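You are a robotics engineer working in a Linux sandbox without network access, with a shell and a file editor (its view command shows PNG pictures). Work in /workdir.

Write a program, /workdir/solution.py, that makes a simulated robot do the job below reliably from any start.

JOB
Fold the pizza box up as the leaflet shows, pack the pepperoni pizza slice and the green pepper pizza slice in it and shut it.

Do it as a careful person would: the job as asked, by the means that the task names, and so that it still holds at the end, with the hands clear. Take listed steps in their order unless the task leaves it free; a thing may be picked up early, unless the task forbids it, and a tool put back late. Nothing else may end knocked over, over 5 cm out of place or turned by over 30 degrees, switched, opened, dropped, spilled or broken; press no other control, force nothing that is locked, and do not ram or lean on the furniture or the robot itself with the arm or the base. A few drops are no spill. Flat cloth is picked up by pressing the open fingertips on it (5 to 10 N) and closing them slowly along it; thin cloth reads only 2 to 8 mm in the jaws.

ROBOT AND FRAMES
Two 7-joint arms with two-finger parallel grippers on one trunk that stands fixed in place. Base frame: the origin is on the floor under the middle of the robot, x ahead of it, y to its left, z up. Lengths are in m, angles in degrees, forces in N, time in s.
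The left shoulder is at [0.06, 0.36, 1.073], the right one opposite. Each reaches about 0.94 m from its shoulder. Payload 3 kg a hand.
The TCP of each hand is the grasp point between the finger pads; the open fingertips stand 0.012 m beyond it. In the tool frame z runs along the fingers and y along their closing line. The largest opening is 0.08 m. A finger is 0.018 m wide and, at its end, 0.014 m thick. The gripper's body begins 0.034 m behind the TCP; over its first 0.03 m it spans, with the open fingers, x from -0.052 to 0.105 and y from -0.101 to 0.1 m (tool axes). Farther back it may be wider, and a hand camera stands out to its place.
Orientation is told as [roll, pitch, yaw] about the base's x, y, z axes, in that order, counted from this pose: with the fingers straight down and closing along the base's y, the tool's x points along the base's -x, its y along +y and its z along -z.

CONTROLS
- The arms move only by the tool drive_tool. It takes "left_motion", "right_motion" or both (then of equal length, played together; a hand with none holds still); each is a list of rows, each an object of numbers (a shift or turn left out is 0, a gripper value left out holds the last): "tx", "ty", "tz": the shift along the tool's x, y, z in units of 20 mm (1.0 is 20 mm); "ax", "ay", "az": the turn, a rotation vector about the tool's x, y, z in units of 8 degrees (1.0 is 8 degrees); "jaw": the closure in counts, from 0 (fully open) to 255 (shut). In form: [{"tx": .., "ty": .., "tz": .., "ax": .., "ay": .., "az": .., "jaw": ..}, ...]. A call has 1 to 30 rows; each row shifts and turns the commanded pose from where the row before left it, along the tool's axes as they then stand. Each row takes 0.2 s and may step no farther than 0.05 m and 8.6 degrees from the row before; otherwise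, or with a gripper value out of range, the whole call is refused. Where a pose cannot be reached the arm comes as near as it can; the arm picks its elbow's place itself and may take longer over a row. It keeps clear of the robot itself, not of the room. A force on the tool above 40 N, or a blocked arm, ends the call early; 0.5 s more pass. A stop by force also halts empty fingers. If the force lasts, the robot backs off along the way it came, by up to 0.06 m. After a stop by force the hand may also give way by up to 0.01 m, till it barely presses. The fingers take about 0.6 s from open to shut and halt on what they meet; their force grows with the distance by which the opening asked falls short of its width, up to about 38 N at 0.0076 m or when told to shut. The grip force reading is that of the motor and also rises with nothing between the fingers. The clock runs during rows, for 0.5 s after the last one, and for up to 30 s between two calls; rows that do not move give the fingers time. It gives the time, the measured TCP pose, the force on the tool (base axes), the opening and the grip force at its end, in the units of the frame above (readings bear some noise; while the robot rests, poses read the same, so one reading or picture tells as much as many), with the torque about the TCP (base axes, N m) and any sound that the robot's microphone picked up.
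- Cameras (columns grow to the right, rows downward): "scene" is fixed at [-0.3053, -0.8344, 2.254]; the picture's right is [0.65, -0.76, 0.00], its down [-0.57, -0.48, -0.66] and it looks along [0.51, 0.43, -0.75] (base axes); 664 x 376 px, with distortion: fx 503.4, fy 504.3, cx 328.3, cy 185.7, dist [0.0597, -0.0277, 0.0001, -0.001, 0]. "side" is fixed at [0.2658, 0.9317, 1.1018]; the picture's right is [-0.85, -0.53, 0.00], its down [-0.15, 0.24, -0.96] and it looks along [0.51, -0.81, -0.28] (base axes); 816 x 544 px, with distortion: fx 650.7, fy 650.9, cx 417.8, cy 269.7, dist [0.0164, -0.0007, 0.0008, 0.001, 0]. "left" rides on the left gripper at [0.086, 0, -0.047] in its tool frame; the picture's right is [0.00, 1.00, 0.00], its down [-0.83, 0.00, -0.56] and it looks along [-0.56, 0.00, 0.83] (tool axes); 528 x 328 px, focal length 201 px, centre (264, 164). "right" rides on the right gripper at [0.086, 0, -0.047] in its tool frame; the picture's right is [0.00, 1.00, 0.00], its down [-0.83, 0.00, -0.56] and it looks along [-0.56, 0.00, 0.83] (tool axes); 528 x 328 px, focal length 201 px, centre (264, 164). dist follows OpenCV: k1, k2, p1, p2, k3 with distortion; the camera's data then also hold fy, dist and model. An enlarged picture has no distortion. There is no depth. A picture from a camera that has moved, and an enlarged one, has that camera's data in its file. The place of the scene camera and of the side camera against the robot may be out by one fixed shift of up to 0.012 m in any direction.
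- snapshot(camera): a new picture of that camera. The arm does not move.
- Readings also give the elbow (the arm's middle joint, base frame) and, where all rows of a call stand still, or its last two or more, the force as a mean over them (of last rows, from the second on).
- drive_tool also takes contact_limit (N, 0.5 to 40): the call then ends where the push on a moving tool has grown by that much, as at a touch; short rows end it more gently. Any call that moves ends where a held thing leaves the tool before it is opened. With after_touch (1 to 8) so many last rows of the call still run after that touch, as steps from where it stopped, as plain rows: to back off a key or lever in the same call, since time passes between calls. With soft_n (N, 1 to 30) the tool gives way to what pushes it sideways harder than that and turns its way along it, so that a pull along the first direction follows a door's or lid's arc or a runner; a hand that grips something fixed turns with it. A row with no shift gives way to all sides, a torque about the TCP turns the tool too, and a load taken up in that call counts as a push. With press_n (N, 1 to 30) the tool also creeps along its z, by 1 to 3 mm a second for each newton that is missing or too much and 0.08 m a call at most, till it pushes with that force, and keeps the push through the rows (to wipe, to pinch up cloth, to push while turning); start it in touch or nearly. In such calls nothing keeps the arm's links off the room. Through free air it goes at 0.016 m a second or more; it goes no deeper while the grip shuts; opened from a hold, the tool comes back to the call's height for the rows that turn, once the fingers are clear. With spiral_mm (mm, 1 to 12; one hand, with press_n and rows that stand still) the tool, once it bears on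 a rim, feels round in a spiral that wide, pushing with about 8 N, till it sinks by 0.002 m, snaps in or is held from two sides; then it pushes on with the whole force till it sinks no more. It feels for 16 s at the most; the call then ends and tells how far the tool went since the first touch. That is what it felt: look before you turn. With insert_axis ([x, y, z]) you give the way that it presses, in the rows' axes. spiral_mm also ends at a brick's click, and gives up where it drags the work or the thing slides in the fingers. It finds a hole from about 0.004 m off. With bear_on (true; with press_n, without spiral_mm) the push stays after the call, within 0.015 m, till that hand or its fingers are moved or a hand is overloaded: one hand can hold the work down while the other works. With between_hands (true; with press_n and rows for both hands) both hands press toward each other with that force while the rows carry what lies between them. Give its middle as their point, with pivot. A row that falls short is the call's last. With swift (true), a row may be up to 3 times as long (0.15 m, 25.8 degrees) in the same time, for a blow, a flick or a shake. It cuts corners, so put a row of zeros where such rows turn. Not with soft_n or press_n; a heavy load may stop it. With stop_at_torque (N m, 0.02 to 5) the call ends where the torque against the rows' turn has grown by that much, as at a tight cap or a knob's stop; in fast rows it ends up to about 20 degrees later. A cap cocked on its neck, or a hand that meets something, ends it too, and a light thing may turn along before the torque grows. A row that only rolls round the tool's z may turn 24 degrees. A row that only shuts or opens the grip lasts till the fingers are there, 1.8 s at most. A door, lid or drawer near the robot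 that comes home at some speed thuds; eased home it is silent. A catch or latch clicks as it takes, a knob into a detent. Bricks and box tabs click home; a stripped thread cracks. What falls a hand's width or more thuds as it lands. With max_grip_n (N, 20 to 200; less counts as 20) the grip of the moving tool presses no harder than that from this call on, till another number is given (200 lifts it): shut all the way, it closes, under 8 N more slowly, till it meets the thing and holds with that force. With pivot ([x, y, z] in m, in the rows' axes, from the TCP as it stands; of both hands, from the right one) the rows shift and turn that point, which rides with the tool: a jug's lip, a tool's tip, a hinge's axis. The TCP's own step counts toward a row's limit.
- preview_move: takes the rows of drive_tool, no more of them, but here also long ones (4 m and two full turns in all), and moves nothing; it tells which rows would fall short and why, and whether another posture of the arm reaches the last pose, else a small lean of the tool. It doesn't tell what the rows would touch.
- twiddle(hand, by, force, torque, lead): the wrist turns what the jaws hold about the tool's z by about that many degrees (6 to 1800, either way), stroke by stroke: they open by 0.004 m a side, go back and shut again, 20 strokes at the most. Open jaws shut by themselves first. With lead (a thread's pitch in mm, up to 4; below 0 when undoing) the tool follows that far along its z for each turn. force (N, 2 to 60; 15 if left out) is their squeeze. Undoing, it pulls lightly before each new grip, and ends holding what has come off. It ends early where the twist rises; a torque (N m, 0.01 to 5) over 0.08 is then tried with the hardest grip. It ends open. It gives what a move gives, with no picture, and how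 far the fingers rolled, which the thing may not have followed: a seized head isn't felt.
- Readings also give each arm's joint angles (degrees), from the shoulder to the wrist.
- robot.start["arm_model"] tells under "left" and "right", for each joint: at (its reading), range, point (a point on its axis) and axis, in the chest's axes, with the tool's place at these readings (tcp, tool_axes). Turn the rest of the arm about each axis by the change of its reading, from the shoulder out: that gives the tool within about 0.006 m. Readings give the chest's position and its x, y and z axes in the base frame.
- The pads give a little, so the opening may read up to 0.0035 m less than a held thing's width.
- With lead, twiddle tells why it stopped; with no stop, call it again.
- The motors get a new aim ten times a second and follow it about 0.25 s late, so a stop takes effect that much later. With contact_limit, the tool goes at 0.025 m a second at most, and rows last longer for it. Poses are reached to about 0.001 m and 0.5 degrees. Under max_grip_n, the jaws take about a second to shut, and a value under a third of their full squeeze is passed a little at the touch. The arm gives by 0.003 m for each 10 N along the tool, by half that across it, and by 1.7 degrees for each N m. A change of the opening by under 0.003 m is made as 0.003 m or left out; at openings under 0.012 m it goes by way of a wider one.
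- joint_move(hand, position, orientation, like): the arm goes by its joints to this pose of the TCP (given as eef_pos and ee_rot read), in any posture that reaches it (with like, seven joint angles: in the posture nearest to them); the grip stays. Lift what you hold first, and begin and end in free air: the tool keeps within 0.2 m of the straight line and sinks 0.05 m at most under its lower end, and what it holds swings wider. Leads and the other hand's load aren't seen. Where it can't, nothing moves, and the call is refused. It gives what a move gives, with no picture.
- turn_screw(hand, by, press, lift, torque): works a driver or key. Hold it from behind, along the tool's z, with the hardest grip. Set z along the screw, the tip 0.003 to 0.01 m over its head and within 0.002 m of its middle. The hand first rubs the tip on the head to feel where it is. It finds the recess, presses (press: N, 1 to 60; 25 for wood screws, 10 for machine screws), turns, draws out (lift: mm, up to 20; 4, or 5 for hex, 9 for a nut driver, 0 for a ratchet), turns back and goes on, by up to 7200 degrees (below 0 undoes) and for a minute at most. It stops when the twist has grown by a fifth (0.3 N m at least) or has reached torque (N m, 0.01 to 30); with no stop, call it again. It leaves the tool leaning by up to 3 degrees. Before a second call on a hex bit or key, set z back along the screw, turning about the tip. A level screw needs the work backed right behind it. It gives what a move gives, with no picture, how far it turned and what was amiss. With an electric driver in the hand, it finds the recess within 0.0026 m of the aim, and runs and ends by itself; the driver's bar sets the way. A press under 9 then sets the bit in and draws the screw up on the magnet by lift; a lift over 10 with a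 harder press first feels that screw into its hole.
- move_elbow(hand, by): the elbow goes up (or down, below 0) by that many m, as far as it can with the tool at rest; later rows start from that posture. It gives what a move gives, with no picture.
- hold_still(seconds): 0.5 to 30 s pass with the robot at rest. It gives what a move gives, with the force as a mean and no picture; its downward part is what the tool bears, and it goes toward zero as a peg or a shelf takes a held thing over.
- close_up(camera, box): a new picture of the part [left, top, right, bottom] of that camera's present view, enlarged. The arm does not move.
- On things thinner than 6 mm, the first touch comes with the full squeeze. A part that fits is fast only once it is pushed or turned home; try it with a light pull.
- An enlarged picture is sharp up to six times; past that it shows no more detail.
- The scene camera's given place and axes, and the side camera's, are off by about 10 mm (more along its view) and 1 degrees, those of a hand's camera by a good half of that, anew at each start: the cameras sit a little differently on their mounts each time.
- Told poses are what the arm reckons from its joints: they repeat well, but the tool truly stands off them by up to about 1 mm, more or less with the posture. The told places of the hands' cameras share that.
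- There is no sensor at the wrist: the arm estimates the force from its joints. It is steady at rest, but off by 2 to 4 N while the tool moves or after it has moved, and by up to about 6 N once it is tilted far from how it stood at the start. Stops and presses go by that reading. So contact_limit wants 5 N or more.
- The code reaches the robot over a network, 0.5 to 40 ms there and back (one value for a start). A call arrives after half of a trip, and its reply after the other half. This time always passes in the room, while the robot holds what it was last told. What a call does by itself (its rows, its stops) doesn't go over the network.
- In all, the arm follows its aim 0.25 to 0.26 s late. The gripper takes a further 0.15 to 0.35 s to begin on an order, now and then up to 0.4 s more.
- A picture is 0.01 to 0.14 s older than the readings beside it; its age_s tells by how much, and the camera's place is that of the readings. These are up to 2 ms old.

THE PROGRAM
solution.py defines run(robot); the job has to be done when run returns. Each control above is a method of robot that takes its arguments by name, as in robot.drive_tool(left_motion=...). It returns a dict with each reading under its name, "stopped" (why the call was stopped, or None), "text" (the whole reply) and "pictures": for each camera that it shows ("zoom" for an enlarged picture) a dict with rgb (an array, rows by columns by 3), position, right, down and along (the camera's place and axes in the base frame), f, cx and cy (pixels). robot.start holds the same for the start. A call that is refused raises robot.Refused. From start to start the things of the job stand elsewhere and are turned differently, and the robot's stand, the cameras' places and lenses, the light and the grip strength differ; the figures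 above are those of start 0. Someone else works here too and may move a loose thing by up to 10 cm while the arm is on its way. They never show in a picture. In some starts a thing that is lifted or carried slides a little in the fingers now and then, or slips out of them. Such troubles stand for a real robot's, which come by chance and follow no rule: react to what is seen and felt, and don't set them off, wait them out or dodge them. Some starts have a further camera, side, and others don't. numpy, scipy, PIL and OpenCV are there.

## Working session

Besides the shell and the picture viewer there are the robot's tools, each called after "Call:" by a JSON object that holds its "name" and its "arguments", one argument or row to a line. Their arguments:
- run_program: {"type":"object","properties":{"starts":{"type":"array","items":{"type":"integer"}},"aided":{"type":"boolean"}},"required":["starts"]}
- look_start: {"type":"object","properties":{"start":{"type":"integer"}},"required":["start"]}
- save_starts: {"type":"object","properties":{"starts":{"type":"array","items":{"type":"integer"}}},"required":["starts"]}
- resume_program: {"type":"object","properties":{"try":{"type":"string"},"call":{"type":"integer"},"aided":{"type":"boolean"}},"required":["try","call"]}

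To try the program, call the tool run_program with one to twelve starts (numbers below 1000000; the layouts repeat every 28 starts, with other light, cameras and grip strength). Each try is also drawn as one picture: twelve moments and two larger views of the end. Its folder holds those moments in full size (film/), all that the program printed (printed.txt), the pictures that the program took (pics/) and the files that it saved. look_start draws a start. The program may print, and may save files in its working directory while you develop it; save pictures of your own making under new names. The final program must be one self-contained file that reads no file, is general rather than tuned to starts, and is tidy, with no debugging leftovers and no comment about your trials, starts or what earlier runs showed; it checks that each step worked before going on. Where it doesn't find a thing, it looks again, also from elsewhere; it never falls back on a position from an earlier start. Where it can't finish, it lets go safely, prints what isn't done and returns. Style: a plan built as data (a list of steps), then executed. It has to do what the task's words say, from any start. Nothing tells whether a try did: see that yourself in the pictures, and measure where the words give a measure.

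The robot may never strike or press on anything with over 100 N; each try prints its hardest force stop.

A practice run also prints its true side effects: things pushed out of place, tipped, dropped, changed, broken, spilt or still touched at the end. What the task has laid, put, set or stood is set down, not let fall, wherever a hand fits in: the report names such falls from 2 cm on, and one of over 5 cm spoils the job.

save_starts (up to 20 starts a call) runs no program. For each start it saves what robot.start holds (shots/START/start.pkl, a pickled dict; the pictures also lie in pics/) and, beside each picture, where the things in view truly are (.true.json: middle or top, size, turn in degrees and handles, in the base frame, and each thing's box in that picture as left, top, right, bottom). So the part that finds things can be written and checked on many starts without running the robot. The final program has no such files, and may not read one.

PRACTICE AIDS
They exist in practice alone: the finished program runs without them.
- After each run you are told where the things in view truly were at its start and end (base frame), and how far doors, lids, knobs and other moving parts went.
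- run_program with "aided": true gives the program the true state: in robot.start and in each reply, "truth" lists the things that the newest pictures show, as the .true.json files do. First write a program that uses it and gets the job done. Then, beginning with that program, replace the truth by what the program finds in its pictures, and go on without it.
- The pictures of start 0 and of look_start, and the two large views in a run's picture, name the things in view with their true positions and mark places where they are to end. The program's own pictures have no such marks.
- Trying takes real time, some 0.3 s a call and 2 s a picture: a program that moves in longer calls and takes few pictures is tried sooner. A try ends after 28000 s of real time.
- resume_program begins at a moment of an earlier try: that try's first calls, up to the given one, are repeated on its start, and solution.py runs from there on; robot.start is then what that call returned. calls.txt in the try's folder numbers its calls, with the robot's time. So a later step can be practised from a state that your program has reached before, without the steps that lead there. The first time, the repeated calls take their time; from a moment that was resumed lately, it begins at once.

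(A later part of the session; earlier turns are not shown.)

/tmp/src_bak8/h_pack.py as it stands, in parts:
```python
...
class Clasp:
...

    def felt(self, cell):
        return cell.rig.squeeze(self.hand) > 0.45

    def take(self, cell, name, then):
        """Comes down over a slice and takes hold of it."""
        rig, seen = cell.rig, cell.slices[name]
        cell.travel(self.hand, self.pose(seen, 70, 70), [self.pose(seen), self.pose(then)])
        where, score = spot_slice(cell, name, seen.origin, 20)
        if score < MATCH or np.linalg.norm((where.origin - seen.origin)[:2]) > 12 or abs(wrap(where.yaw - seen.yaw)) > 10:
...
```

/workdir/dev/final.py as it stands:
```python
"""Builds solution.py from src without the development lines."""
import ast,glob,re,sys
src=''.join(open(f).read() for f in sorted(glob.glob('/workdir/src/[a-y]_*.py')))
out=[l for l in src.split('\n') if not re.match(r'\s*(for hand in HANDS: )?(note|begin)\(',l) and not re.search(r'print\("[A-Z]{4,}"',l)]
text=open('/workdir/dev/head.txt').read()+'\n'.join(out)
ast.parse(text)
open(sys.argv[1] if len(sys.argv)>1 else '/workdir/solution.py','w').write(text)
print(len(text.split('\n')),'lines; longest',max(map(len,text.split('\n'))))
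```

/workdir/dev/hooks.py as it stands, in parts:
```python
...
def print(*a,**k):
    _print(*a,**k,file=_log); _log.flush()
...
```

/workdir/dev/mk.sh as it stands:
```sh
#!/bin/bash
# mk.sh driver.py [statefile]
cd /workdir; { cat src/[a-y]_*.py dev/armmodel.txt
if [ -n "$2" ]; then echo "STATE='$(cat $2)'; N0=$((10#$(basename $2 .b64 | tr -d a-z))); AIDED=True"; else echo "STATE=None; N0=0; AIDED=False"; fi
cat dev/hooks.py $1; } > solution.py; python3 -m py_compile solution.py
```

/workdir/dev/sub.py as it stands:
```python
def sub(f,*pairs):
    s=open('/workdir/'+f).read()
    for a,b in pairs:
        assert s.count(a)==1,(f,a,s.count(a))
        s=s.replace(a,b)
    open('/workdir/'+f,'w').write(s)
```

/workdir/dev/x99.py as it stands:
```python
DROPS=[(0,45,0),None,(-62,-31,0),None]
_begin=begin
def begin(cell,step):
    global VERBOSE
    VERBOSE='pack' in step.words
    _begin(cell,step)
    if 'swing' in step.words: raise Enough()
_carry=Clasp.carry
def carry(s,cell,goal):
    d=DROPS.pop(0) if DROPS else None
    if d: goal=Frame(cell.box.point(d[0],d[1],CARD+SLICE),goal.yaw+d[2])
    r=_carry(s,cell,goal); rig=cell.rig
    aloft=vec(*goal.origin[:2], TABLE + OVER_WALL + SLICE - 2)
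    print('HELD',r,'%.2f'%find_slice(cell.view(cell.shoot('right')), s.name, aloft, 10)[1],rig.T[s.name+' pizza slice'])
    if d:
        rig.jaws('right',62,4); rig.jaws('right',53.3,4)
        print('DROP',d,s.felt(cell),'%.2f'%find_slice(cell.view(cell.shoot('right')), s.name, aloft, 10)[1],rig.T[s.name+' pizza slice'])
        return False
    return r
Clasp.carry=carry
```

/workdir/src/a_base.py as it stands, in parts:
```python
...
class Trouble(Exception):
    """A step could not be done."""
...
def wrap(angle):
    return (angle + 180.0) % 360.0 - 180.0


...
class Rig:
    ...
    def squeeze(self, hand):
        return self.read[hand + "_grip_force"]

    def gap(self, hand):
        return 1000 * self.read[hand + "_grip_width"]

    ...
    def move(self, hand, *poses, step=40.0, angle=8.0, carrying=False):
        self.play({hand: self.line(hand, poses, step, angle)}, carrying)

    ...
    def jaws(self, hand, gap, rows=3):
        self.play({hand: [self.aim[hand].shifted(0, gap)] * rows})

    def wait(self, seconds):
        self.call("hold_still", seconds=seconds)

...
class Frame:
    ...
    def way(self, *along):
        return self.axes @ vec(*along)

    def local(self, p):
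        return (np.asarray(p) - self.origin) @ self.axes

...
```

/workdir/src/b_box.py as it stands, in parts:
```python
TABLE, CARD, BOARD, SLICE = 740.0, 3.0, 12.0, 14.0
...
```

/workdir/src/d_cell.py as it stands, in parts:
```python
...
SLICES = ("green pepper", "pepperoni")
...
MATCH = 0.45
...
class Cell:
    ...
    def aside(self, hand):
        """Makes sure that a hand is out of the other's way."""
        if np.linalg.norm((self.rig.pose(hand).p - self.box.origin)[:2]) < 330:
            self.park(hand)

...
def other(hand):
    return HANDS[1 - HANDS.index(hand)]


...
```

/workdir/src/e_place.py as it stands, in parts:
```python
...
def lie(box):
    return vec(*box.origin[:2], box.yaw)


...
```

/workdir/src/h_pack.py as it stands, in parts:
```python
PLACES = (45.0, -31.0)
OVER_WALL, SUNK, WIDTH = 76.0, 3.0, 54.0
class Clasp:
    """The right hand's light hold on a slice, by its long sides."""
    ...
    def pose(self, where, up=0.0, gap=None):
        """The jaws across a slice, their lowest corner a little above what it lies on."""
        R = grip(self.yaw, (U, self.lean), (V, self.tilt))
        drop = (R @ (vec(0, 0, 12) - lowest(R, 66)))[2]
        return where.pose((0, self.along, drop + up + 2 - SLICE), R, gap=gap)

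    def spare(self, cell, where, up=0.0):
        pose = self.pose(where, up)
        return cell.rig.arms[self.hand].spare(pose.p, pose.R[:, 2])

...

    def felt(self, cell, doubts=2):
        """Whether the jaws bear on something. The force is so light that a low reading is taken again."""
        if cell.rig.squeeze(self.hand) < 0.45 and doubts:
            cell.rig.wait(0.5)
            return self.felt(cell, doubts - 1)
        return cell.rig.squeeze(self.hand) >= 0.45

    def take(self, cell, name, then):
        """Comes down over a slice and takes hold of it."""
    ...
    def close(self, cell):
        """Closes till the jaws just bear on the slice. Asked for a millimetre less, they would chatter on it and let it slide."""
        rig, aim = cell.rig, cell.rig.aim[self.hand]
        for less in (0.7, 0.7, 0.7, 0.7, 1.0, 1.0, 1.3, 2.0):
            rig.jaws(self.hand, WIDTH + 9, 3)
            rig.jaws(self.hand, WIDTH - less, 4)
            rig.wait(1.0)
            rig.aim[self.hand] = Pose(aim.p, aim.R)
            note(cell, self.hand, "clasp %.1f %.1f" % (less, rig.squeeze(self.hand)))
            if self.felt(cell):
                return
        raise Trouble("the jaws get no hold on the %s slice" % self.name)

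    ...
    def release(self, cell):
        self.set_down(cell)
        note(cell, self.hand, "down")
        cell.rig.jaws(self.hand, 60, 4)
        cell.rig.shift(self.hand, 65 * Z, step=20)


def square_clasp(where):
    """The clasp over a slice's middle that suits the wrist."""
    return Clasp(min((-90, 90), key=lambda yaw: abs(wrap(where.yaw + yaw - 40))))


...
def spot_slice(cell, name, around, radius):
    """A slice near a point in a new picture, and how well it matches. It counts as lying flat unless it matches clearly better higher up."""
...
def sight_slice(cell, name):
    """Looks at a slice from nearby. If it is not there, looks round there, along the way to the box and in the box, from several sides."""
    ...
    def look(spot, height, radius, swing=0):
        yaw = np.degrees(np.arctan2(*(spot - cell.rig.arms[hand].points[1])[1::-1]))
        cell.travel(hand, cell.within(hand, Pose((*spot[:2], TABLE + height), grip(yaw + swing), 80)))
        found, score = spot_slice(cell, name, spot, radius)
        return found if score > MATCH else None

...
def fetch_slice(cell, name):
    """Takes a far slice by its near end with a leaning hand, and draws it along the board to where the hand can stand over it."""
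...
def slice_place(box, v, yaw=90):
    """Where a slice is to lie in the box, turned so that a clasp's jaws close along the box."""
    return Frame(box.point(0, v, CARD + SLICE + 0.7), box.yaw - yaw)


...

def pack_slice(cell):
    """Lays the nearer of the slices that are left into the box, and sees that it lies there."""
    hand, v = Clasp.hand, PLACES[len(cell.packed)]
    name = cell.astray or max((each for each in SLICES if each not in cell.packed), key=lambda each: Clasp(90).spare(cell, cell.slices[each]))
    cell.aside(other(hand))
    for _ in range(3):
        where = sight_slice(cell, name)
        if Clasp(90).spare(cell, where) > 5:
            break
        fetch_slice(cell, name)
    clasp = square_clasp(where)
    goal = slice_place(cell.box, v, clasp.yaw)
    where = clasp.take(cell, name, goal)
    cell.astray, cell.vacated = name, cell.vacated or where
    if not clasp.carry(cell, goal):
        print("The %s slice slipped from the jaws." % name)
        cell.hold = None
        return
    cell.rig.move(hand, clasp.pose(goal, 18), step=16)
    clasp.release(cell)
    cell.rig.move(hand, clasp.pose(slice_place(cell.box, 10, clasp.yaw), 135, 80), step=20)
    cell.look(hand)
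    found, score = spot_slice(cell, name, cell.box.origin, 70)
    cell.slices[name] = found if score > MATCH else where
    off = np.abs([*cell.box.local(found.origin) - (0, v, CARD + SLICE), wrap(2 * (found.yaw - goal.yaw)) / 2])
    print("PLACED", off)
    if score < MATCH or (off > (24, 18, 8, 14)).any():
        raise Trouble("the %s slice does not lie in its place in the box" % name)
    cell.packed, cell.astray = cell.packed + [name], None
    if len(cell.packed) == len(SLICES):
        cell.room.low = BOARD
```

```bash
cd /workdir && python3 - <<'E'
exec(open('/workdir/dev/sub.py').read())
sub('src/h_pack.py',
('''    def felt(self, cell, doubts=2):
        """Whether the jaws bear on something. The force is so light that a low reading is taken again."""
        if cell.rig.squeeze(self.hand) < 0.45 and doubts:
            cell.rig.wait(0.5)
            return self.felt(cell, doubts - 1)
        return cell.rig.squeeze(self.hand) >= 0.45
''','''    def felt(self, cell):
        """Whether the jaws bear on something. The force is so light that a low reading is averaged with further ones."""
        readings = [cell.rig.squeeze(self.hand)]
        while np.mean(readings) < 0.9 and len(readings) < 3:
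            cell.rig.wait(0.5)
            readings.append(cell.rig.squeeze(self.hand))
        return np.mean(readings) >= 0.35
'''),
('''        """Closes till the jaws just bear on the slice. Asked for a millimetre less, they would chatter on it and let it slide."""
        rig, aim = cell.rig, cell.rig.aim[self.hand]
        for less in (0.7, 0.7, 0.7, 0.7, 1.0, 1.0, 1.3, 2.0):
''','''        """Closes till the jaws just bear on the slice. Jaws that chatter on it read too narrow and may let it slide, so they try again."""
        rig, aim = cell.rig, cell.rig.aim[self.hand]
        for tries, less in enumerate((0.7, 0.7, 0.7, 0.7, 0.7, 0.9, 0.9, 1.1, 1.3, 2.0)):
'''),
('''            if self.felt(cell):
                return
''','''            if self.felt(cell) and (rig.gap(self.hand) > WIDTH - 1.4 or tries > 2):
                return
'''),
('''def pack_slice(cell):
    """Lays the nearer of the slices that are left into the box, and sees that it lies there."""
    hand, v = Clasp.hand, PLACES[len(cell.packed)]
    name = cell.astray or max((each for each in SLICES if each not in cell.packed), key=lambda each: Clasp(90).spare(cell, cell.slices[each]))
    cell.aside(other(hand))
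    for _ in range(3):
        where = sight_slice(cell, name)
        if Clasp(90).spare(cell, where) > 5:
            break
        fetch_slice(cell, name)
    clasp = square_clasp(where)
    goal = slice_place(cell.box, v, clasp.yaw)
    where = clasp.take(cell, name, goal)
    cell.astray, cell.vacated = name, cell.vacated or where
    if not clasp.carry(cell, goal):
        print("The %s slice slipped from the jaws." % name)
        cell.hold = None
        return
    cell.rig.move(hand, clasp.pose(goal, 18), step=16)
    clasp.release(cell)
    cell.rig.move(hand, clasp.pose(slice_place(cell.box, 10, clasp.yaw), 135, 80), step=20)
    cell.look(hand)
    found, score = spot_slice(cell, name, cell.box.origin, 70)
    cell.slices[name] = found if score > MATCH else where
    off = np.abs([*cell.box.local(found.origin) - (0, v, CARD + SLICE), wrap(2 * (found.yaw - goal.yaw)) / 2])
    print("PLACED", off)
    if score < MATCH or (off > (24, 18, 8, 14)).any():
        raise Trouble("the %s slice does not lie in its place in the box" % name)
    cell.packed, cell.astray = cell.packed + [name], None
    if len(cell.packed) == len(SLICES):
        cell.room.low = BOARD''','''def in_place(cell, where):
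    """Whether a slice lies flat in the next place in the box. The first one has to leave room for the fingers that bring the second."""
    goal = slice_place(cell.box, PLACES[len(cell.packed)])
    off = np.abs([*cell.box.local(where.origin) - cell.box.local(goal.origin), wrap(2 * (where.yaw - goal.yaw)) / 2])
    print("PLACED", off)
    return (off < ((30, 25, 8, 25) if cell.packed else (30, 8, 8, 14))).all()


def lay_slice(cell, name):
    """Carries a slice to the next place in the box and looks where it has come to lie. Tells whether it stayed in the jaws on the way."""
    hand, clasp = Clasp.hand, square_clasp(cell.slices[name])
    goal = slice_place(cell.box, PLACES[len(cell.packed)], clasp.yaw)
    where = clasp.take(cell, name, goal)
    cell.astray, cell.vacated = name, cell.vacated or where
    if not clasp.carry(cell, goal):
        cell.hold = None
        return False
    cell.rig.move(hand, clasp.pose(goal, 18), step=16)
    clasp.release(cell)
    cell.rig.move(hand, clasp.pose(slice_place(cell.box, 10, clasp.yaw), 135, 80), step=20)
    cell.look(hand)
    found, score = spot_slice(cell, name, cell.box.origin, 70)
    cell.slices[name] = found if score > MATCH else where
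    return True


def pack_slice(cell):
    """Lays the nearer of the slices that are left into the box, and sees that it lies there."""
    name = cell.astray or max((each for each in SLICES if each not in cell.packed), key=lambda each: Clasp(90).spare(cell, cell.slices[each]))
    cell.aside(other(Clasp.hand))
    for _ in range(3):
        if Clasp(90).spare(cell, sight_slice(cell, name)) > 5:
            break
        fetch_slice(cell, name)
    if not in_place(cell, cell.slices[name]) and not lay_slice(cell, name):
        print("The %s slice slipped from the jaws." % name)
        return
    if not in_place(cell, cell.slices[name]):
        raise Trouble("the %s slice does not lie in its place in the box" % name)
    cell.packed, cell.astray = cell.packed + [name], None
    if len(cell.packed) == len(SLICES):
        cell.room.low = BOARD'''))
E
sed -i 's/^DROPS=.*/DROPS=[(0,45,0),(-60,-31,0),(-20,-31,0),None]/' dev/x99.py && dev/mk.sh dev/x99.py runs/104_start1018/state420.b64
```

```text
(no output)
```

Call:
{"name": "resume_program", "arguments": {
  "try": "104_start1018",
  "call": 420,
  "aided": true
}}

```text
start 1018: the program ran to its end; ended at 1097 s after 131 calls; force stops 0; side effects: pepperoni slice was dropped, not set down; pepper slice was dropped, not set down; pepperoni pizza slice was let fall 6 cm into its place; green pepper pizza slice was let fall 7 cm into its place; picture: runs/120_start1018/film.png
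truly, at the start (base frame, m): pizza box middle [0.714, 0.094, 0.741], turned 1.0 degrees; pepperoni pizza slice middle [0.701, -0.192, 0.761], turned -93.0 degrees; pizza box inside top [0.714, 0.095, 0.743], turned 1.0 degrees; green pepper pizza slice middle [0.86, -0.208, 0.761], turned -98.0 degrees; pizza box left back ear middle [0.597, 0.213, 0.741], turned to 0.0 degrees (shut 90.0, open 0.0); pizza box left side middle [0.598, 0.093, 0.741], turned to 0.0 degrees (shut 90.0, open 0.0); pizza box back wall middle [0.713, 0.215, 0.741], turned to -0.0 degrees (shut 90.0, open 0.0); pizza box left lid wing middle [0.606, 0.332, 0.741], turned to 0.0 degrees (shut 90.0, open 0.0); pizza box lid middle [0.712, 0.33, 0.741], turned to 0.0 degrees (shut 90.0, open 0.0); pizza box left front ear middle [0.599, -0.03, 0.741], turned to -0.0 degrees (shut 90.0, open 0.0); pizza box front wall middle [0.715, -0.027, 0.741], turned to -0.0 degrees (shut 90.0, open 0.0); pizza box right back ear middle [0.828, 0.215, 0.741], turned to 0.0 degrees (shut 90.0, open 0.0); pizza box right side middle [0.829, 0.095, 0.741], turned to 0.0 degrees (shut 90.0, open 0.0); pizza box wall top middle [0.715, -0.054, 0.741], turned to -0.0 degrees (shut 90.0, open 0.0); pizza box inner wall middle [0.715, -0.081, 0.741], turned to 0.0 degrees (shut 90.0, open 0.0); serving board middle [0.78, -0.2, 0.746], turned -96.0 degrees
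truly, at the end (base frame, m): pizza box middle [0.629, 0.091, 0.741], turned 86.0 degrees; pepperoni pizza slice middle [0.584, 0.091, 0.752], turned -4.0 degrees; pizza box inside top [0.627, 0.092, 0.743], turned 86.0 degrees; green pepper pizza slice middle [0.659, 0.065, 0.752], turned -4.0 degrees; pizza box wall top middle [0.722, 0.085, 0.79], turned to 78.4 degrees (shut 90.0, open 0.0); pizza box left side middle [0.622, 0.0, 0.766], turned to 89.6 degrees (shut 90.0, open 0.0); pizza box inner wall middle [0.718, 0.085, 0.767], turned to 100.5 degrees (shut 90.0, open 0.0); pizza box front wall middle [0.725, 0.085, 0.766], turned to 89.5 degrees (shut 90.0, open 0.0); pizza box left back ear middle [0.529, 0.033, 0.766], turned to 84.9 degrees (shut 90.0, open 0.0); pizza box right side middle [0.635, 0.183, 0.766], turned to 89.9 degrees (shut 90.0, open 0.0); pizza box back wall middle [0.512, 0.1, 0.755], turned to 35.0 degrees (shut 90.0, open 0.0); pizza box right back ear middle [0.538, 0.163, 0.765], turned to 85.4 degrees (shut 90.0, open 0.0); pizza box left lid wing middle [0.416, 0.009, 0.835], turned to 57.5 degrees (shut 90.0, open 0.0); pizza box lid middle [0.417, 0.106, 0.82], turned to -1.6 degrees (shut 90.0, open 0.0); pizza box right lid wing middle [0.429, 0.203, 0.835], turned to 57.4 degrees (shut 90.0, open 0.0); serving board middle [0.78, -0.2, 0.746], turned -96.0 degrees
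truly, parts that move: pizza box left back ear turns from 90 (shut) to 0 (open) degrees: 0 at the start, 0 to 85.1 on the way, 84.9 at the end; pizza box left side turns from 90 (shut) to 0 (open) degrees: 0 at the start, 0 to 89.7 on the way, 89.6 at the end; pizza box back wall turns from 90 (shut) to 0 (open) degrees: -0 at the start, -0 to 35 on the way, 35 at the end; pizza box left lid wing turns from 90 (shut) to 0 (open) degrees: 0 at the start, 0 to 57.5 on the way, 57.5 at the end; pizza box lid turns from 90 (shut) to 0 (open) degrees: 0 at the start, -1.6 to 0 on the way, -1.6 at the end; pizza box left front ear turns from 90 (shut) to 0 (open) degrees: -0 at the start, -0 to 89.6 on the way, 89.6 at the end; pizza box front wall turns from 90 (shut) to 0 (open) degrees: -0 at the start, -0 to 89.5 on the way, 89.5 at the end; pizza box right back ear turns from 90 (shut) to 0 (open) degrees: 0 at the start, 0 to 85.4 on the way, 85.4 at the end
```

```bash
cd /workdir && grep -v '^FALLEN' runs/120_start1018/log.txt | cut -c1-200
```

```text
STATE 420 pack one slice
SLICE pepperoni [ 700.9 -191.1  766. ] -93.00000000000001 0.85 err [-0.9 -0.1  5.   0. ]
PLACED [277.3 135.8   8.3  89.1]
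SLICE pepperoni [ 701.9 -191.1  766. ] -93.00000000000001 0.81 err [-0.9  0.9  5.   0. ]
  437 clasp 0.7 0.0 r [-277.2  -92.5   14.6] e [ 0.3 -0.3  0.8] F [1. 1. 1.] w 53.0 0 
  442 clasp 0.7 0.5 r [-277.2  -92.5   14.7] e [ 0.3 -0.3  0.9] F [1. 1. 1.] w 53.2 0 
  445 over 2.0 r [ 0.6 45.4 78. ] e [0.6 0.3 0. ] F [ 0.  1. -1.] w 53.9 2 
HELD True 0.57 {'name': 'pepperoni pizza slice', 'centre': [0.584, 0.092, 0.816], 'size': [0.054, 0.13, 0.018], 'yaw': -4.0, 'tilt': 0, 'foot_top_z': [0.806, 0.825], 'n': 446}
DROP (0, 45, 0) False 0.19 {'name': 'pepperoni pizza slice', 'centre': [0.584, 0.091, 0.752], 'size': [0.054, 0.13, 0.018], 'yaw': -4.0, 'tilt': 0, 'foot_top_z': [0.743, 0.761], 'n': 451}
The pepperoni slice slipped from the jaws.
STATE 451 pack one slice
SLICE pepperoni [ 730.7 -217.5  754. ] -99.00000000000003 0.33 err [ 167.9 -297.5    2.   -95. ]
SLICE pepperoni [578.   47.2 757. ] -5.999999999999997 0.41 err [ -2.9 -44.1   5.   -2. ]
SLICE pepperoni [581.1  94.9 757. ] -2.9999999999999973 0.86 err [-3.1  3.7  5.   1. ]
SLICE pepperoni [584.   92.5 757. ] -2.9999999999999973 0.84 err [-0.1  1.5  5.   1. ]
PLACED [2.4 0.  0.7 0.9]
PLACED [2.4 0.  0.7 0.9]
STATE 463 pack the other slice
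SLICE green pepper [ 859.6 -206.7  766. ] -97.50000000000001 0.69 err [-1.3 -0.5  5.   0.5]
FETCH {'yaw': np.float64(-90.0), 'along': np.float64(-25.0), 'lean': np.float64(10.0), 'tilt': 0, 'name': None, 'rest': None} 41.13539099154514 [ 806.5 -207.7  766. ] 37.7300098250123
SLICE green pepper [ 857.2 -206.4  766. ] -97.50000000000001 0.65 err [-1.2 -3.   5.   0.5]
  478 clasp 0.7 1.2 r [-280.4 -222.5   15.8] e [-0.  -0.1  0. ] F [-1. -0. -2.] w 53.7 1 
  479 down r [-285.6 -172.4   17.8] e [-0.3 -0.1  0.2] F [ 1.  2. -3.] w 53.5 1 
SLICE green pepper [ 810.6 -206.6  766. ] -97.50000000000001 0.68 err [-2.3 -0.7  5.  -0.5]
PLACED [285.5 170.3   8.3  86.4]
SLICE green pepper [ 811.5 -207.7  766. ] -97.50000000000001 0.66 err [-1.3  0.3  5.  -0.5]
  496 clasp 0.7 1.0 r [-287.2 -202.9   13.7] e [-0.2 -0.4  0.1] F [-1. -1.  0.] w 53.2 1 
  497 over 2.2 r [-60.2 -31.2  78.6] e [-0.2 -0.2  0.6] F [ 1.  0. -2.] w 53.9 2 
HELD True 0.47 {'name': 'green pepper pizza slice', 'centre': [0.657, 0.028, 0.825], 'size': [0.054, 0.13, 0.018], 'yaw': -4.0, 'tilt': 0, 'foot_top_z': [0.815, 0.834], 'n': 498}
DROP (-60, -31, 0) False 0.13 {'name': 'green pepper pizza slice', 'centre': [0.657, 0.032, 0.782], 'size': [0.054, 0.13, 0.018], 'yaw': -4.0, 'tilt': 28, 'foot_top_z': [0.743, 0.821], 'n': 503}
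The green pepper slice slipped from the jaws.
STATE 503 pack the other slice
SLICE green pepper [ 754.  -261.4  766. ] 97.50000000000001 0.25 err [ 117.3 -285.9  -16.   101.5]
SLICE green pepper [ 735.2 -276.8  766. ] 117.0 0.31 err [  99.6 -302.6  -16.   121. ]
SLICE green pepper [1197.3  -29.8  754. ] 55.5 0.35 err [543.3 -24.  -28.   59.5]
SLICE green pepper [655.4  35.1 784.1] -4.192074346811591 0.72 err [-1.8  3.   2.1 -0.2]
SLICE green pepper [655.5  35.3 785. ] -4.101753433677338 0.69 err [-1.7  3.1  3.  -0.1]
PLACED [54.6  0.8 27.3  0.2]
SLICE green pepper [655.4  35.6 785.7] -3.866123573841658 0.67 err [-1.8  3.5  3.7  0.1]
  528 clasp 0.7 0.1 r [-58.  -29.9  33.9] e [0.1 0.2 0.1] F [-0.  1. -2.] w 53.2 0 
  533 clasp 0.7 0.1 r [-57.9 -29.9  33.9] e [0.2 0.2 0.1] F [-0.  1. -2.] w 53.2 0 
  538 clasp 0.7 0.1 r [-57.8 -29.8  34.2] e [0.3 0.2 0.4] F [-0.  1. -2.] w 53.0 0 
  541 over 1.3 r [-20.4 -31.7  77.9] e [-0.4 -0.7 -0.1] F [ 2.  2. -2.] w 53.7 1 
HELD True 0.19 {'name': 'green pepper pizza slice', 'centre': [0.66, 0.068, 0.825], 'size': [0.054, 0.13, 0.018], 'yaw': -4.0, 'tilt': 14, 'foot_top_z': [0.8, 0.85], 'n': 542}
DROP (-20, -31, 0) False 0.13 {'name': 'green pepper pizza slice', 'centre': [0.659, 0.065, 0.752], 'size': [0.054, 0.13, 0.018], 'yaw': -4.0, 'tilt': 0, 'foot_top_z': [0.743, 0.761], 'n': 547}
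The green pepper slice slipped from the jaws.
STATE 547 pack the other slice
SLICE green pepper [658.3  66.7 757. ] -4.499999999999997 0.64 err [-0.8  1.6  5.  -0.5]
PLACED [23.1  0.1  0.7  0.6]
PLACED [23.1  0.1  0.7  0.6]
STATE 551 swing the lid over with its wings inside
ENOUGH
```

```bash
cd /workdir && rm -rf /tmp/src_bak9 && cp -r src /tmp/src_bak9 && python3 dev/final.py && python3 dev/lint.py; cat src/b_box.py src/c_see.py
```

```text
1881 lines; longest 154
once: ['run']
undefined: set()
unused in ear_strokes {'cell'}
unused in front_strokes {'cell'}
unused in lid_strokes {'cell'}
unused in tuck_strokes {'cell'}
['print("The %s slice slipped from the jaws." % name)', 'print("While backing off: %s." % trouble)', 'print("Could not %s: %s." % (step.words, trouble))', 'print("Not done: %s." % "; ".join(step.words for step in left) if left else "The']
long [(359, 151), (1006, 154)]


TABLE, CARD, BOARD, SLICE = 740.0, 3.0, 12.0, 14.0

# The flat blank in the box's axes. Each panel: its parent, a point on its crease, the way it extends, its outline.
def mirrored(half):
    return half + [(-u, v) for u, v in reversed(half)]


PANELS = {
    "base": (None, (0, 0), None, mirrored([(91.5, -96.5), (91.5, 96.5)])),
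    "front wall": ("base", (0, -96.5), -V, mirrored([(93, -96.5), (93, -144.5)])),
    "wall top": ("front wall", (0, -144.5), -V, mirrored([(89, -144.5), (89, -151.3)])),
    "inner wall": ("wall top", (0, -151.3), -V,
                   mirrored([(89, -151.3), (86, -198), (66, -198), (64, -200.8), (32, -200.8), (30, -198)])),
    "back wall": ("base", (0, 96.5), V, mirrored([(93, 96.5), (93, 144.7)])),
    "lid": ("back wall", (0, 144.7), V, mirrored([(87, 144.7), (87, 327.7)])),
    "flap": ("lid", (0, 327.7), V, mirrored([(82, 327.7), (70.3, 366.8)])),
}
for SIGN, NAME in ((-1, "left"), (1, "right")):
    for PART, PARENT, CREASE, WAY, OUTLINE in (
            ("side", "base", (91.5, 0), SIGN * U, [(91.5, -93.2), (139.5, -93.2), (139.5, 93.2), (91.5, 93.2)]),
            ("front ear", NAME + " side", (115, -93.2), -V, [(95, -93.2), (137.5, -93.2), (137.5, -133.5), (127.8, -153.5), (95, -153.5)]),
            ("back ear", NAME + " side", (115, 93.2), V, [(95, 93.2), (137.5, 93.2), (137.5, 128.2), (127.6, 148.2), (95, 148.2)]),
            ("wing", "lid", (87, 240), SIGN * U, [(87, 148), (97, 153), (106, 160), (114, 170), (121, 182), (126.7, 195), (126.7, 304.7), (87, 320)])):
        PANELS[NAME + " " + PART] = (PARENT, (SIGN * CREASE[0], CREASE[1]), WAY, [(SIGN * u, v) for u, v in OUTLINE])


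def panel(box, name, folds):
    """The axes that carry the flat blank's coordinates of a panel to where it stands with these folds."""
    parent, crease, way, _ = PANELS[name]
    if parent is None:
        return box
    return panel(box, parent, folds).turned(vec(*crease, 1.5), np.cross(way, Z), folds.get(name, 0.0))


def panels(box, folds):
    frames = {None: box}
    for name, (parent, crease, way, _) in PANELS.items():
        frames[name] = frames[parent].turned(vec(*crease, 1.5), vec(way[1], -way[0], 0), folds[name]) if folds.get(name) else frames[parent]
    del frames[None]
    return frames


class Shot:
    """A picture of a hand's camera. Its tone is 0 on the blue table, about 0.5 on grey things and 1 on the card."""

    def __init__(self, hand, picture, tcp):
        self.hand, self.tcp, self.f = hand, tcp, picture["f"]
        self.origin = 1000 * np.array(picture["position"], float)
        self.axes = Rotation.from_matrix(np.c_[picture["right"], picture["down"], picture["along"]]).as_matrix()
        self.centre = vec(picture["cx"], picture["cy"]) - 0.5
        self.rgb = np.asarray(picture["rgb"], np.float32)
        soft = cv2.GaussianBlur(self.rgb, (0, 0), 0.8) + 6
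        warmth = np.log(soft[..., 0] / soft[..., 2])
        blue = (warmth < -0.15) & (soft[..., 2] > 60)
        self.tone = (warmth - (np.median(warmth[blue]) if blue.sum() > 500 else -0.38)) / 0.76
        self.step = self.rgb[..., 0] - self.rgb[..., 2]
        self.bare = np.ones(self.tone.shape, np.uint8)

    def corrected(self, mount, sag=np.zeros(6)):
        """This picture, with the camera shifted and turned on its mount, and the hand off its told pose by a sag."""
        shot, lean = copy.copy(self), turn(sag[3:], 1.0)
        shot.origin = self.tcp + sag[:3] + lean @ (self.origin + self.axes @ mount[:3] - self.tcp)
        shot.axes = lean @ self.axes @ turn(mount[3:], 1.0)
        return shot

    def project(self, points):
        seen = (points - self.origin) @ self.axes
        return self.centre + self.f * seen[..., :2] / np.maximum(seen[..., 2:], 1e-3)

    @staticmethod
    def sample(image, pixels, outside=0.5):
        flat = np.clip(pixels, -9, 9999).reshape(-1, 2).astype(np.float32)
        flat = np.pad(flat, ((0, -len(flat) % 1024), (0, 0))).reshape(-1, 1024, 2)
        values = cv2.remap(image, flat, None, cv2.INTER_LINEAR, borderValue=(outside,) * 3)
        return values.reshape(-1, *image.shape[2:])[:pixels.size // 2].reshape(*pixels.shape[:-1], *image.shape[2:])


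def rim(outline, spacing):
    """Points along an outline, each with the direction of its edge."""
    points, ways = [], []
    for a, b in zip(outline, outline[1:] + outline[:1]):
        a, b = vec(*a, 0), vec(*b, 0)
        length = np.linalg.norm(b - a)
        n = int(length / spacing + 0.4)
        points += [a + (b - a) * (k + 0.5) / n for k in range(n)]
        ways += [(b - a) / length] * n
    return np.array(points), np.array(ways)


RIMS = {name: rim(outline, 7.0) for name, (_, _, _, outline) in PANELS.items()}


def place(frame, points):
    return frame.origin + points @ frame.axes.T


def match_outline(shot, box, folds, reach):
    """Pairs points on the outline of the box as it should look with the card-to-table edges within some pixels of them."""
    frames = panels(box, folds)
    cover = np.zeros(3 * np.array(shot.tone.shape), np.uint8)
    corners = {}
    for name, frame in frames.items():
        solid = np.array([(u, v, z) for z in (0, CARD) for u, v in PANELS[name][3]], float)
        corners[name] = np.clip(shot.project(place(frame, solid)), -3000, 3000)
        for face in np.split(corners[name], 2):
            cv2.fillPoly(cover, [np.int32(face * 48)], 1, shift=4)
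    steps = np.arange(-reach - 4, reach + 4.1, 0.5)
    matches = []
    for name, frame in frames.items():
        points, ways = RIMS[name]
        low, high = (shot.project(place(frame, points + Z * z)) for z in (0, CARD))
        along = shot.project(place(frame, points + ways)) - low
        normal = along[:, ::-1] * (1, -1) / (np.linalg.norm(along, axis=1)[:, None] + 1e-9)
        normal *= np.sign(((low - corners[name].mean(axis=0)) * normal).sum(axis=1))[:, None]
        top = ((high - low) * normal).sum(axis=1) > 0
        pixel = np.where(top[:, None], high, low)
        free = sum(shot.sample(cover, 3 * (pixel + k * normal), 1) for k in (0.7, 1.5, 2.5, 5)) == 0
        lines = pixel[:, None] + steps[:, None] * normal[:, None]
        tone, step = shot.sample(shot.tone, lines), shot.sample(shot.step, lines, 0)
        edge = (np.minimum(tone[:, :-16], tone[:, 2:-14]) > 0.72) & (np.maximum(tone[:, 14:-2], tone[:, 16:]) < 0.3)
        edge &= shot.sample(shot.bare, lines[:, 8:-8], 0) > 0
        drop = (step[:, 7:-9] - step[:, 9:-7]) * edge / (1 + (steps[8:-8] / reach) ** 2)
        inside, outside = pixel - 2.5 * normal, pixel + 3 * normal
        wrong = free & (shot.sample(cover, 3 * inside, 0) > 0) & (shot.sample(shot.bare, outside, 0) > 0)
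        wrong &= (shot.sample(shot.tone, inside) < 0.3) | (shot.sample(shot.tone, outside) > 0.85)
        found, offsets = free & (drop.max(axis=1) > 5), []
        for profile, k in zip(step[found], drop[found].argmax(axis=1) + 8):
            fall = np.maximum(profile[k - 4:k + 4] - profile[k - 3:k + 5], 0) ** 2
            offsets.append(fall @ (steps[k - 4:k + 4] + 0.25) / fall.sum())
        matches.append((name, (points + np.outer(top, Z * CARD))[found], pixel[found] + normal[found] * np.array(offsets)[:, None],
                        normal[found], wrong.sum()))
    return matches


def fit_box(shots, mount, box, folds, loose=None, calibrate=False, reaches=(12, 6, 3, 2), unsure=(60, 20)):
    """Fits the box's place to one camera's pictures; with it the loose folds (name: how unsure) and, if asked, the mount.

    Gives the box, its folds, the mount, and for each panel how many outline points fit and how many are plainly wrong.
    """
    loose = loose or {}
    stands = [next(k for k, other in enumerate(shots) if np.linalg.norm(other.tcp - shot.tcp) < 3) for shot in shots]
    stands = np.unique(stands, return_inverse=True)[1]
    start = np.r_[box.origin[:2], box.yaw, [folds.get(name, 0.0) for name in loose], mount, np.zeros(6 * stands.max() + 6)]
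    spread = np.r_[unsure[0], unsure, list(loose.values()), vec(6, 6, 6, 0.6, 0.6, 0.6) * (1 if calibrate else 1e-3),
                   [0.4, 0.4, 0.6, 0.2, 0.2, 0.1] * (stands.max() + 1)]

    def unpack(x):
        x = start + x * spread
        sixes = x[3 + len(loose):].reshape(-1, 6)
        views = [shot.corrected(sixes[0], sixes[1 + k]) for shot, k in zip(shots, stands)]
        return Frame((*x[:2], box.origin[2]), x[2]), {**folds, **dict(zip(loose, x[3:]))}, sixes[0], views

    def misses(x, matches):
        at, bent, _, views = unpack(x)
        frames = panels(at, bent)
        return [(name, ((view.project(place(frames[name], points)) - pixels) * normals).sum(axis=1), wrong)
                for view, found in zip(views, matches) for name, points, pixels, normals, wrong in found]

    def cost(x, matches, scale):
        miss = np.concatenate([each for _, each, _ in misses(x, matches)])
        return np.r_[np.sign(miss) * np.sqrt(np.log1p((miss / scale) ** 2)), x]

    x = np.zeros(len(start))
    for reach in reaches:
        at, bent, _, views = unpack(x)
        matches = [match_outline(view, at, bent, reach) for view in views]
        x = least_squares(cost, x, args=(matches, reach / 4), method="lm", max_nfev=8 * len(x)).x
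    fits = {name: np.zeros(2, int) for name in PANELS}
    for name, miss, wrong in misses(x, matches):
        fits[name] += (np.abs(miss) < 1.2).sum(), wrong
    return (*unpack(x)[:3], fits)


def search_box(shots, folds, xs, ys, yaws):
    """The place on a grid at which the box covers the most card and the least table, with table all round it."""
    flat = Frame((0, 0, 0), 0)
    inner, plan = [], np.zeros((800, 800), np.uint8)
    for name, (_, _, _, outline) in PANELS.items():
        frame, points = panel(flat, name, folds), rim(outline, 45.0 if name != "wall top" else 999.0)[0].reshape(-1, 3)
        middle = vec(*np.mean(outline, axis=0), 0)
        inner += list(place(frame, points + 10 * (middle - points) / np.linalg.norm(middle - points, axis=1)[:, None]))
        cv2.fillPoly(plan, [np.int32(place(frame, np.array([(*p, 0) for p in outline]))[:, :2] + 400)], 1)
    ring = max(cv2.findContours(cv2.dilate(plan, np.ones((25, 25))), cv2.RETR_EXTERNAL, cv2.CHAIN_APPROX_NONE)[0], key=len)[::30, 0] - 400.0
    points = np.vstack([inner, np.c_[ring, np.zeros(len(ring))]])
    weights = np.r_[np.ones(len(inner)), -0.5 * np.ones(len(ring))] / len(inner)
    maps = [cv2.GaussianBlur(np.float32(shot.tone > 0.75) - np.float32(shot.tone < 0.25), (0, 0), 2) for shot in shots]
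    grid = np.array([(x, y, TABLE) for x in xs for y in ys])
    best = []
    for yaw in yaws:
        placed = grid[:, None] + points @ turn(Z, yaw).T
        score = sum(shot.sample(image, shot.project(placed), 0) for shot, image in zip(shots, maps)) @ weights
        best.append((score.max(), Frame(grid[score.argmax()], yaw)))
    return max(best, key=lambda each: each[0])[1]


def top_view(shot, image, frame, us, vs, outside):
    """A picture as it lies on a level plane: rows along the frame's u, columns along its v."""
    u, v = np.meshgrid(us, vs, indexing="ij")
    return shot.sample(image, shot.project(place(frame, np.dstack([u, v, 0 * u]))), outside)


HUES = np.float32([(0, 1, 0), (1.5, -1.5, 0), (0, 0.7, -0.7)])


def slice_pattern(name, step):
    """The top of a slice in a dark margin: cheese, four toppings in a zigzag, sauce and crust."""
    image = np.full((121, 273, 3), (140, 105, 65), np.float32)
    image[7:114, 7:266] = 190, 80, 55
    image[7:114, 7:222] = 245, 235, 165
    image[14:107, 234:258] = 228, 172, 95
    for k in range(4):
        if name == "pepperoni":
            cv2.circle(image, (42 + 50 * k, 60 + 17 * (-1) ** k), 25, (185, 80, 78), -1)
        else:
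            cv2.circle(image, (42 + 50 * k, 60 - 17 * (-1) ** k), 23, (95, 110, 55), 6)
    frame = (np.arange(-(half // step), half // step + 1) * step * 2 + 2 * half for half in (30, 68))
    rows, columns = (np.int32(each) for each in frame)
    return np.ascontiguousarray(cv2.GaussianBlur(image, (0, 0), 1.5 * step)[rows][:, columns])


def find_slice(shot, name, around, radius):
    """The axes of a slice whose top is level with a point and within a distance of it, and how well it matches (0 to 1)."""
    best, image = (-1.0, Frame(around, 0.0)), cv2.transform(shot.rgb, HUES)
    for step, turns in ((2.5, np.arange(0, 360, 6)), (1.0, np.arange(-4.5, 5, 1.5))):
        pattern, guess = cv2.transform(slice_pattern(name, step), HUES), best[1]
        us, vs = (np.arange(-(radius // step) - n // 2, radius // step + n // 2 + 1) * step for n in pattern.shape[:2])
        best, margin = (-1.0, guess), round(7 / step)
        cheese = np.s_[margin:-margin, margin:-4 * margin]
        for angle in turns:
            frame = Frame(guess.origin, guess.yaw + angle)
            view = top_view(shot, image, frame, us, vs, 0)
            scores = sum(cv2.matchTemplate(view[part], pattern[part], cv2.TM_CCOEFF_NORMED) for part in (np.s_[:], cheese)) / 2
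            spot = np.unravel_index(scores.argmax(), scores.shape)
            if scores[spot] > best[0]:
                best = (scores[spot], Frame(frame.point(*(vec(*spot) - radius // step) * step, 0), frame.yaw))
        radius = 8
    return best[1], float(best[0])


def find_fallen(shot, name, around, radius):
    """The same for a slice that may lie aslant, or on a wall of the box."""
    image = cv2.transform(shot.rgb, HUES)

    def features(picture, step):
        margin = round(7 / step)
        parts = [(part - part.mean(axis=(0, 1))).ravel() for part in (picture, picture[margin:-margin, margin:-4 * margin])]
        return np.concatenate([part / (np.linalg.norm(part) + 1) for part in parts]) / np.sqrt(2)

    def refined(frame, step):
        pattern = cv2.transform(slice_pattern(name, step), HUES)
        us, vs = (np.arange(1 - n, n) * step / 2 for n in pattern.shape[:2])

        def seen(by):
            return features(cv2.GaussianBlur(top_view(shot, image, frame.nudged(by), us, vs, 0), (0, 0), 1.5)[::2, ::2], step)

        def slopes(by):
            return np.transpose([seen(by + each) - seen(by - each) for each in np.eye(6) / 2])

        wanted = features(pattern, step)
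        by = least_squares(lambda by: seen(by) - wanted, np.zeros(6), slopes, x_scale=8.0, max_nfev=25, ftol=1e-3).x
        return frame.nudged(by), float(seen(by) @ wanted)

    guesses = [find_slice(shot, name, vec(*around[:2], TABLE + height), radius)[0] for height in (25, 45, 65)]
    rough = best_of(refined(guess.nudged(vec(0, 0, 0, pitch, 0, 0)), 4.0) for guess in guesses for pitch in (-25, 0, 25))[0]
    toppings, score = best_of(refined(each, 1.5) for each in (rough, rough.nudged(vec(0, -19, 0, 0, 0, 180))))
    return Frame(toppings.point(0, 0, -3), toppings.axes), score


def best_of(finds):
    return max(finds, key=lambda each: each[1])


class Room:
    """Where the table is free, seen from above. Low things are the board and the slices; all else counts as tall."""

    STEP, XS, YS = 5.0, np.arange(100, 1300, 5.0), np.arange(-800, 1100, 5.0)
    low = BOARD + SLICE + 4

    def __init__(self, shots, box, slices):
        level = Frame((0, 0, TABLE), 0.0)
        free = np.zeros((len(self.XS), len(self.YS)), np.uint8)
        for shot in shots:
            blue = np.float32((shot.tone < 0.25) & (shot.rgb[..., 2] > 70))
            free |= top_view(shot, blue, level, self.XS, self.YS, 0) > 0.5
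        _, labels, sizes, _ = cv2.connectedComponentsWithStats(cv2.morphologyEx(free, cv2.MORPH_OPEN, np.ones((3, 3))))
        free = np.uint8((labels > 0) & (sizes[labels, cv2.CC_STAT_AREA] > 0.15 * sizes[1:, cv2.CC_STAT_AREA].max()))
        fronts = self.XS[free.argmax(axis=0)][free.sum(axis=0) > 40]
        self.edge = float(np.percentile(fronts, 30))
        for _, _, _, outline in PANELS.values():
            corners = self.cells(place(box, np.array([(*p, 0) for p in outline], float)))
            cv2.fillPoly(free, [corners[:, ::-1].copy()], 1)
            cv2.polylines(free, [corners[:, ::-1].copy()], True, 1, 4)
        free[self.XS < self.edge + 20] = 1
        free = cv2.morphologyEx(free, cv2.MORPH_CLOSE, np.ones((4, 4)))
        low = np.zeros_like(free)
        for each in slices:
            cv2.line(low, *(tuple(map(int, self.cells(each.point(0, v, 0))[::-1])) for v in (-50, 50)), 1, 38)
        self.maps = [self.STEP * (cv2.distanceTransform(mask, cv2.DIST_L2, 5) - cv2.distanceTransform(1 - mask, cv2.DIST_L2, 5))
                     for mask in (free, free | low)]

    def cells(self, points):
        return np.int32(np.round((points[..., :2] - (self.XS[0], self.YS[0])) / self.STEP))

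    def clearance(self, points):
        """How far each point is from the things on the table."""
        cells = np.clip(self.cells(points), 0, (len(self.XS) - 1, len(self.YS) - 1))
        anything, tall = (each[cells[..., 0], cells[..., 1]] for each in self.maps)
        height = points[..., 2] - TABLE
        return np.minimum(np.maximum(anything, 3 * (height - self.low)), tall + 0.2 * height)

    def bare(self, shot):
        """The pixels of a picture whose rays pass the other things by and end on free table."""
        rows, columns = np.indices(shot.tone.shape)
        rays = np.dstack([columns - shot.centre[0], rows - shot.centre[1], np.full(rows.shape, shot.f)]) @ shot.axes.T
        ends, passing = (shot.origin + rays * (z - shot.origin[2]) / np.minimum(rays[..., 2:], -1) for z in (TABLE, TABLE + BOARD))
        return (np.minimum(self.clearance(ends), self.clearance(passing)) > 14) & (ends[..., 0] > self.edge + 8)
```

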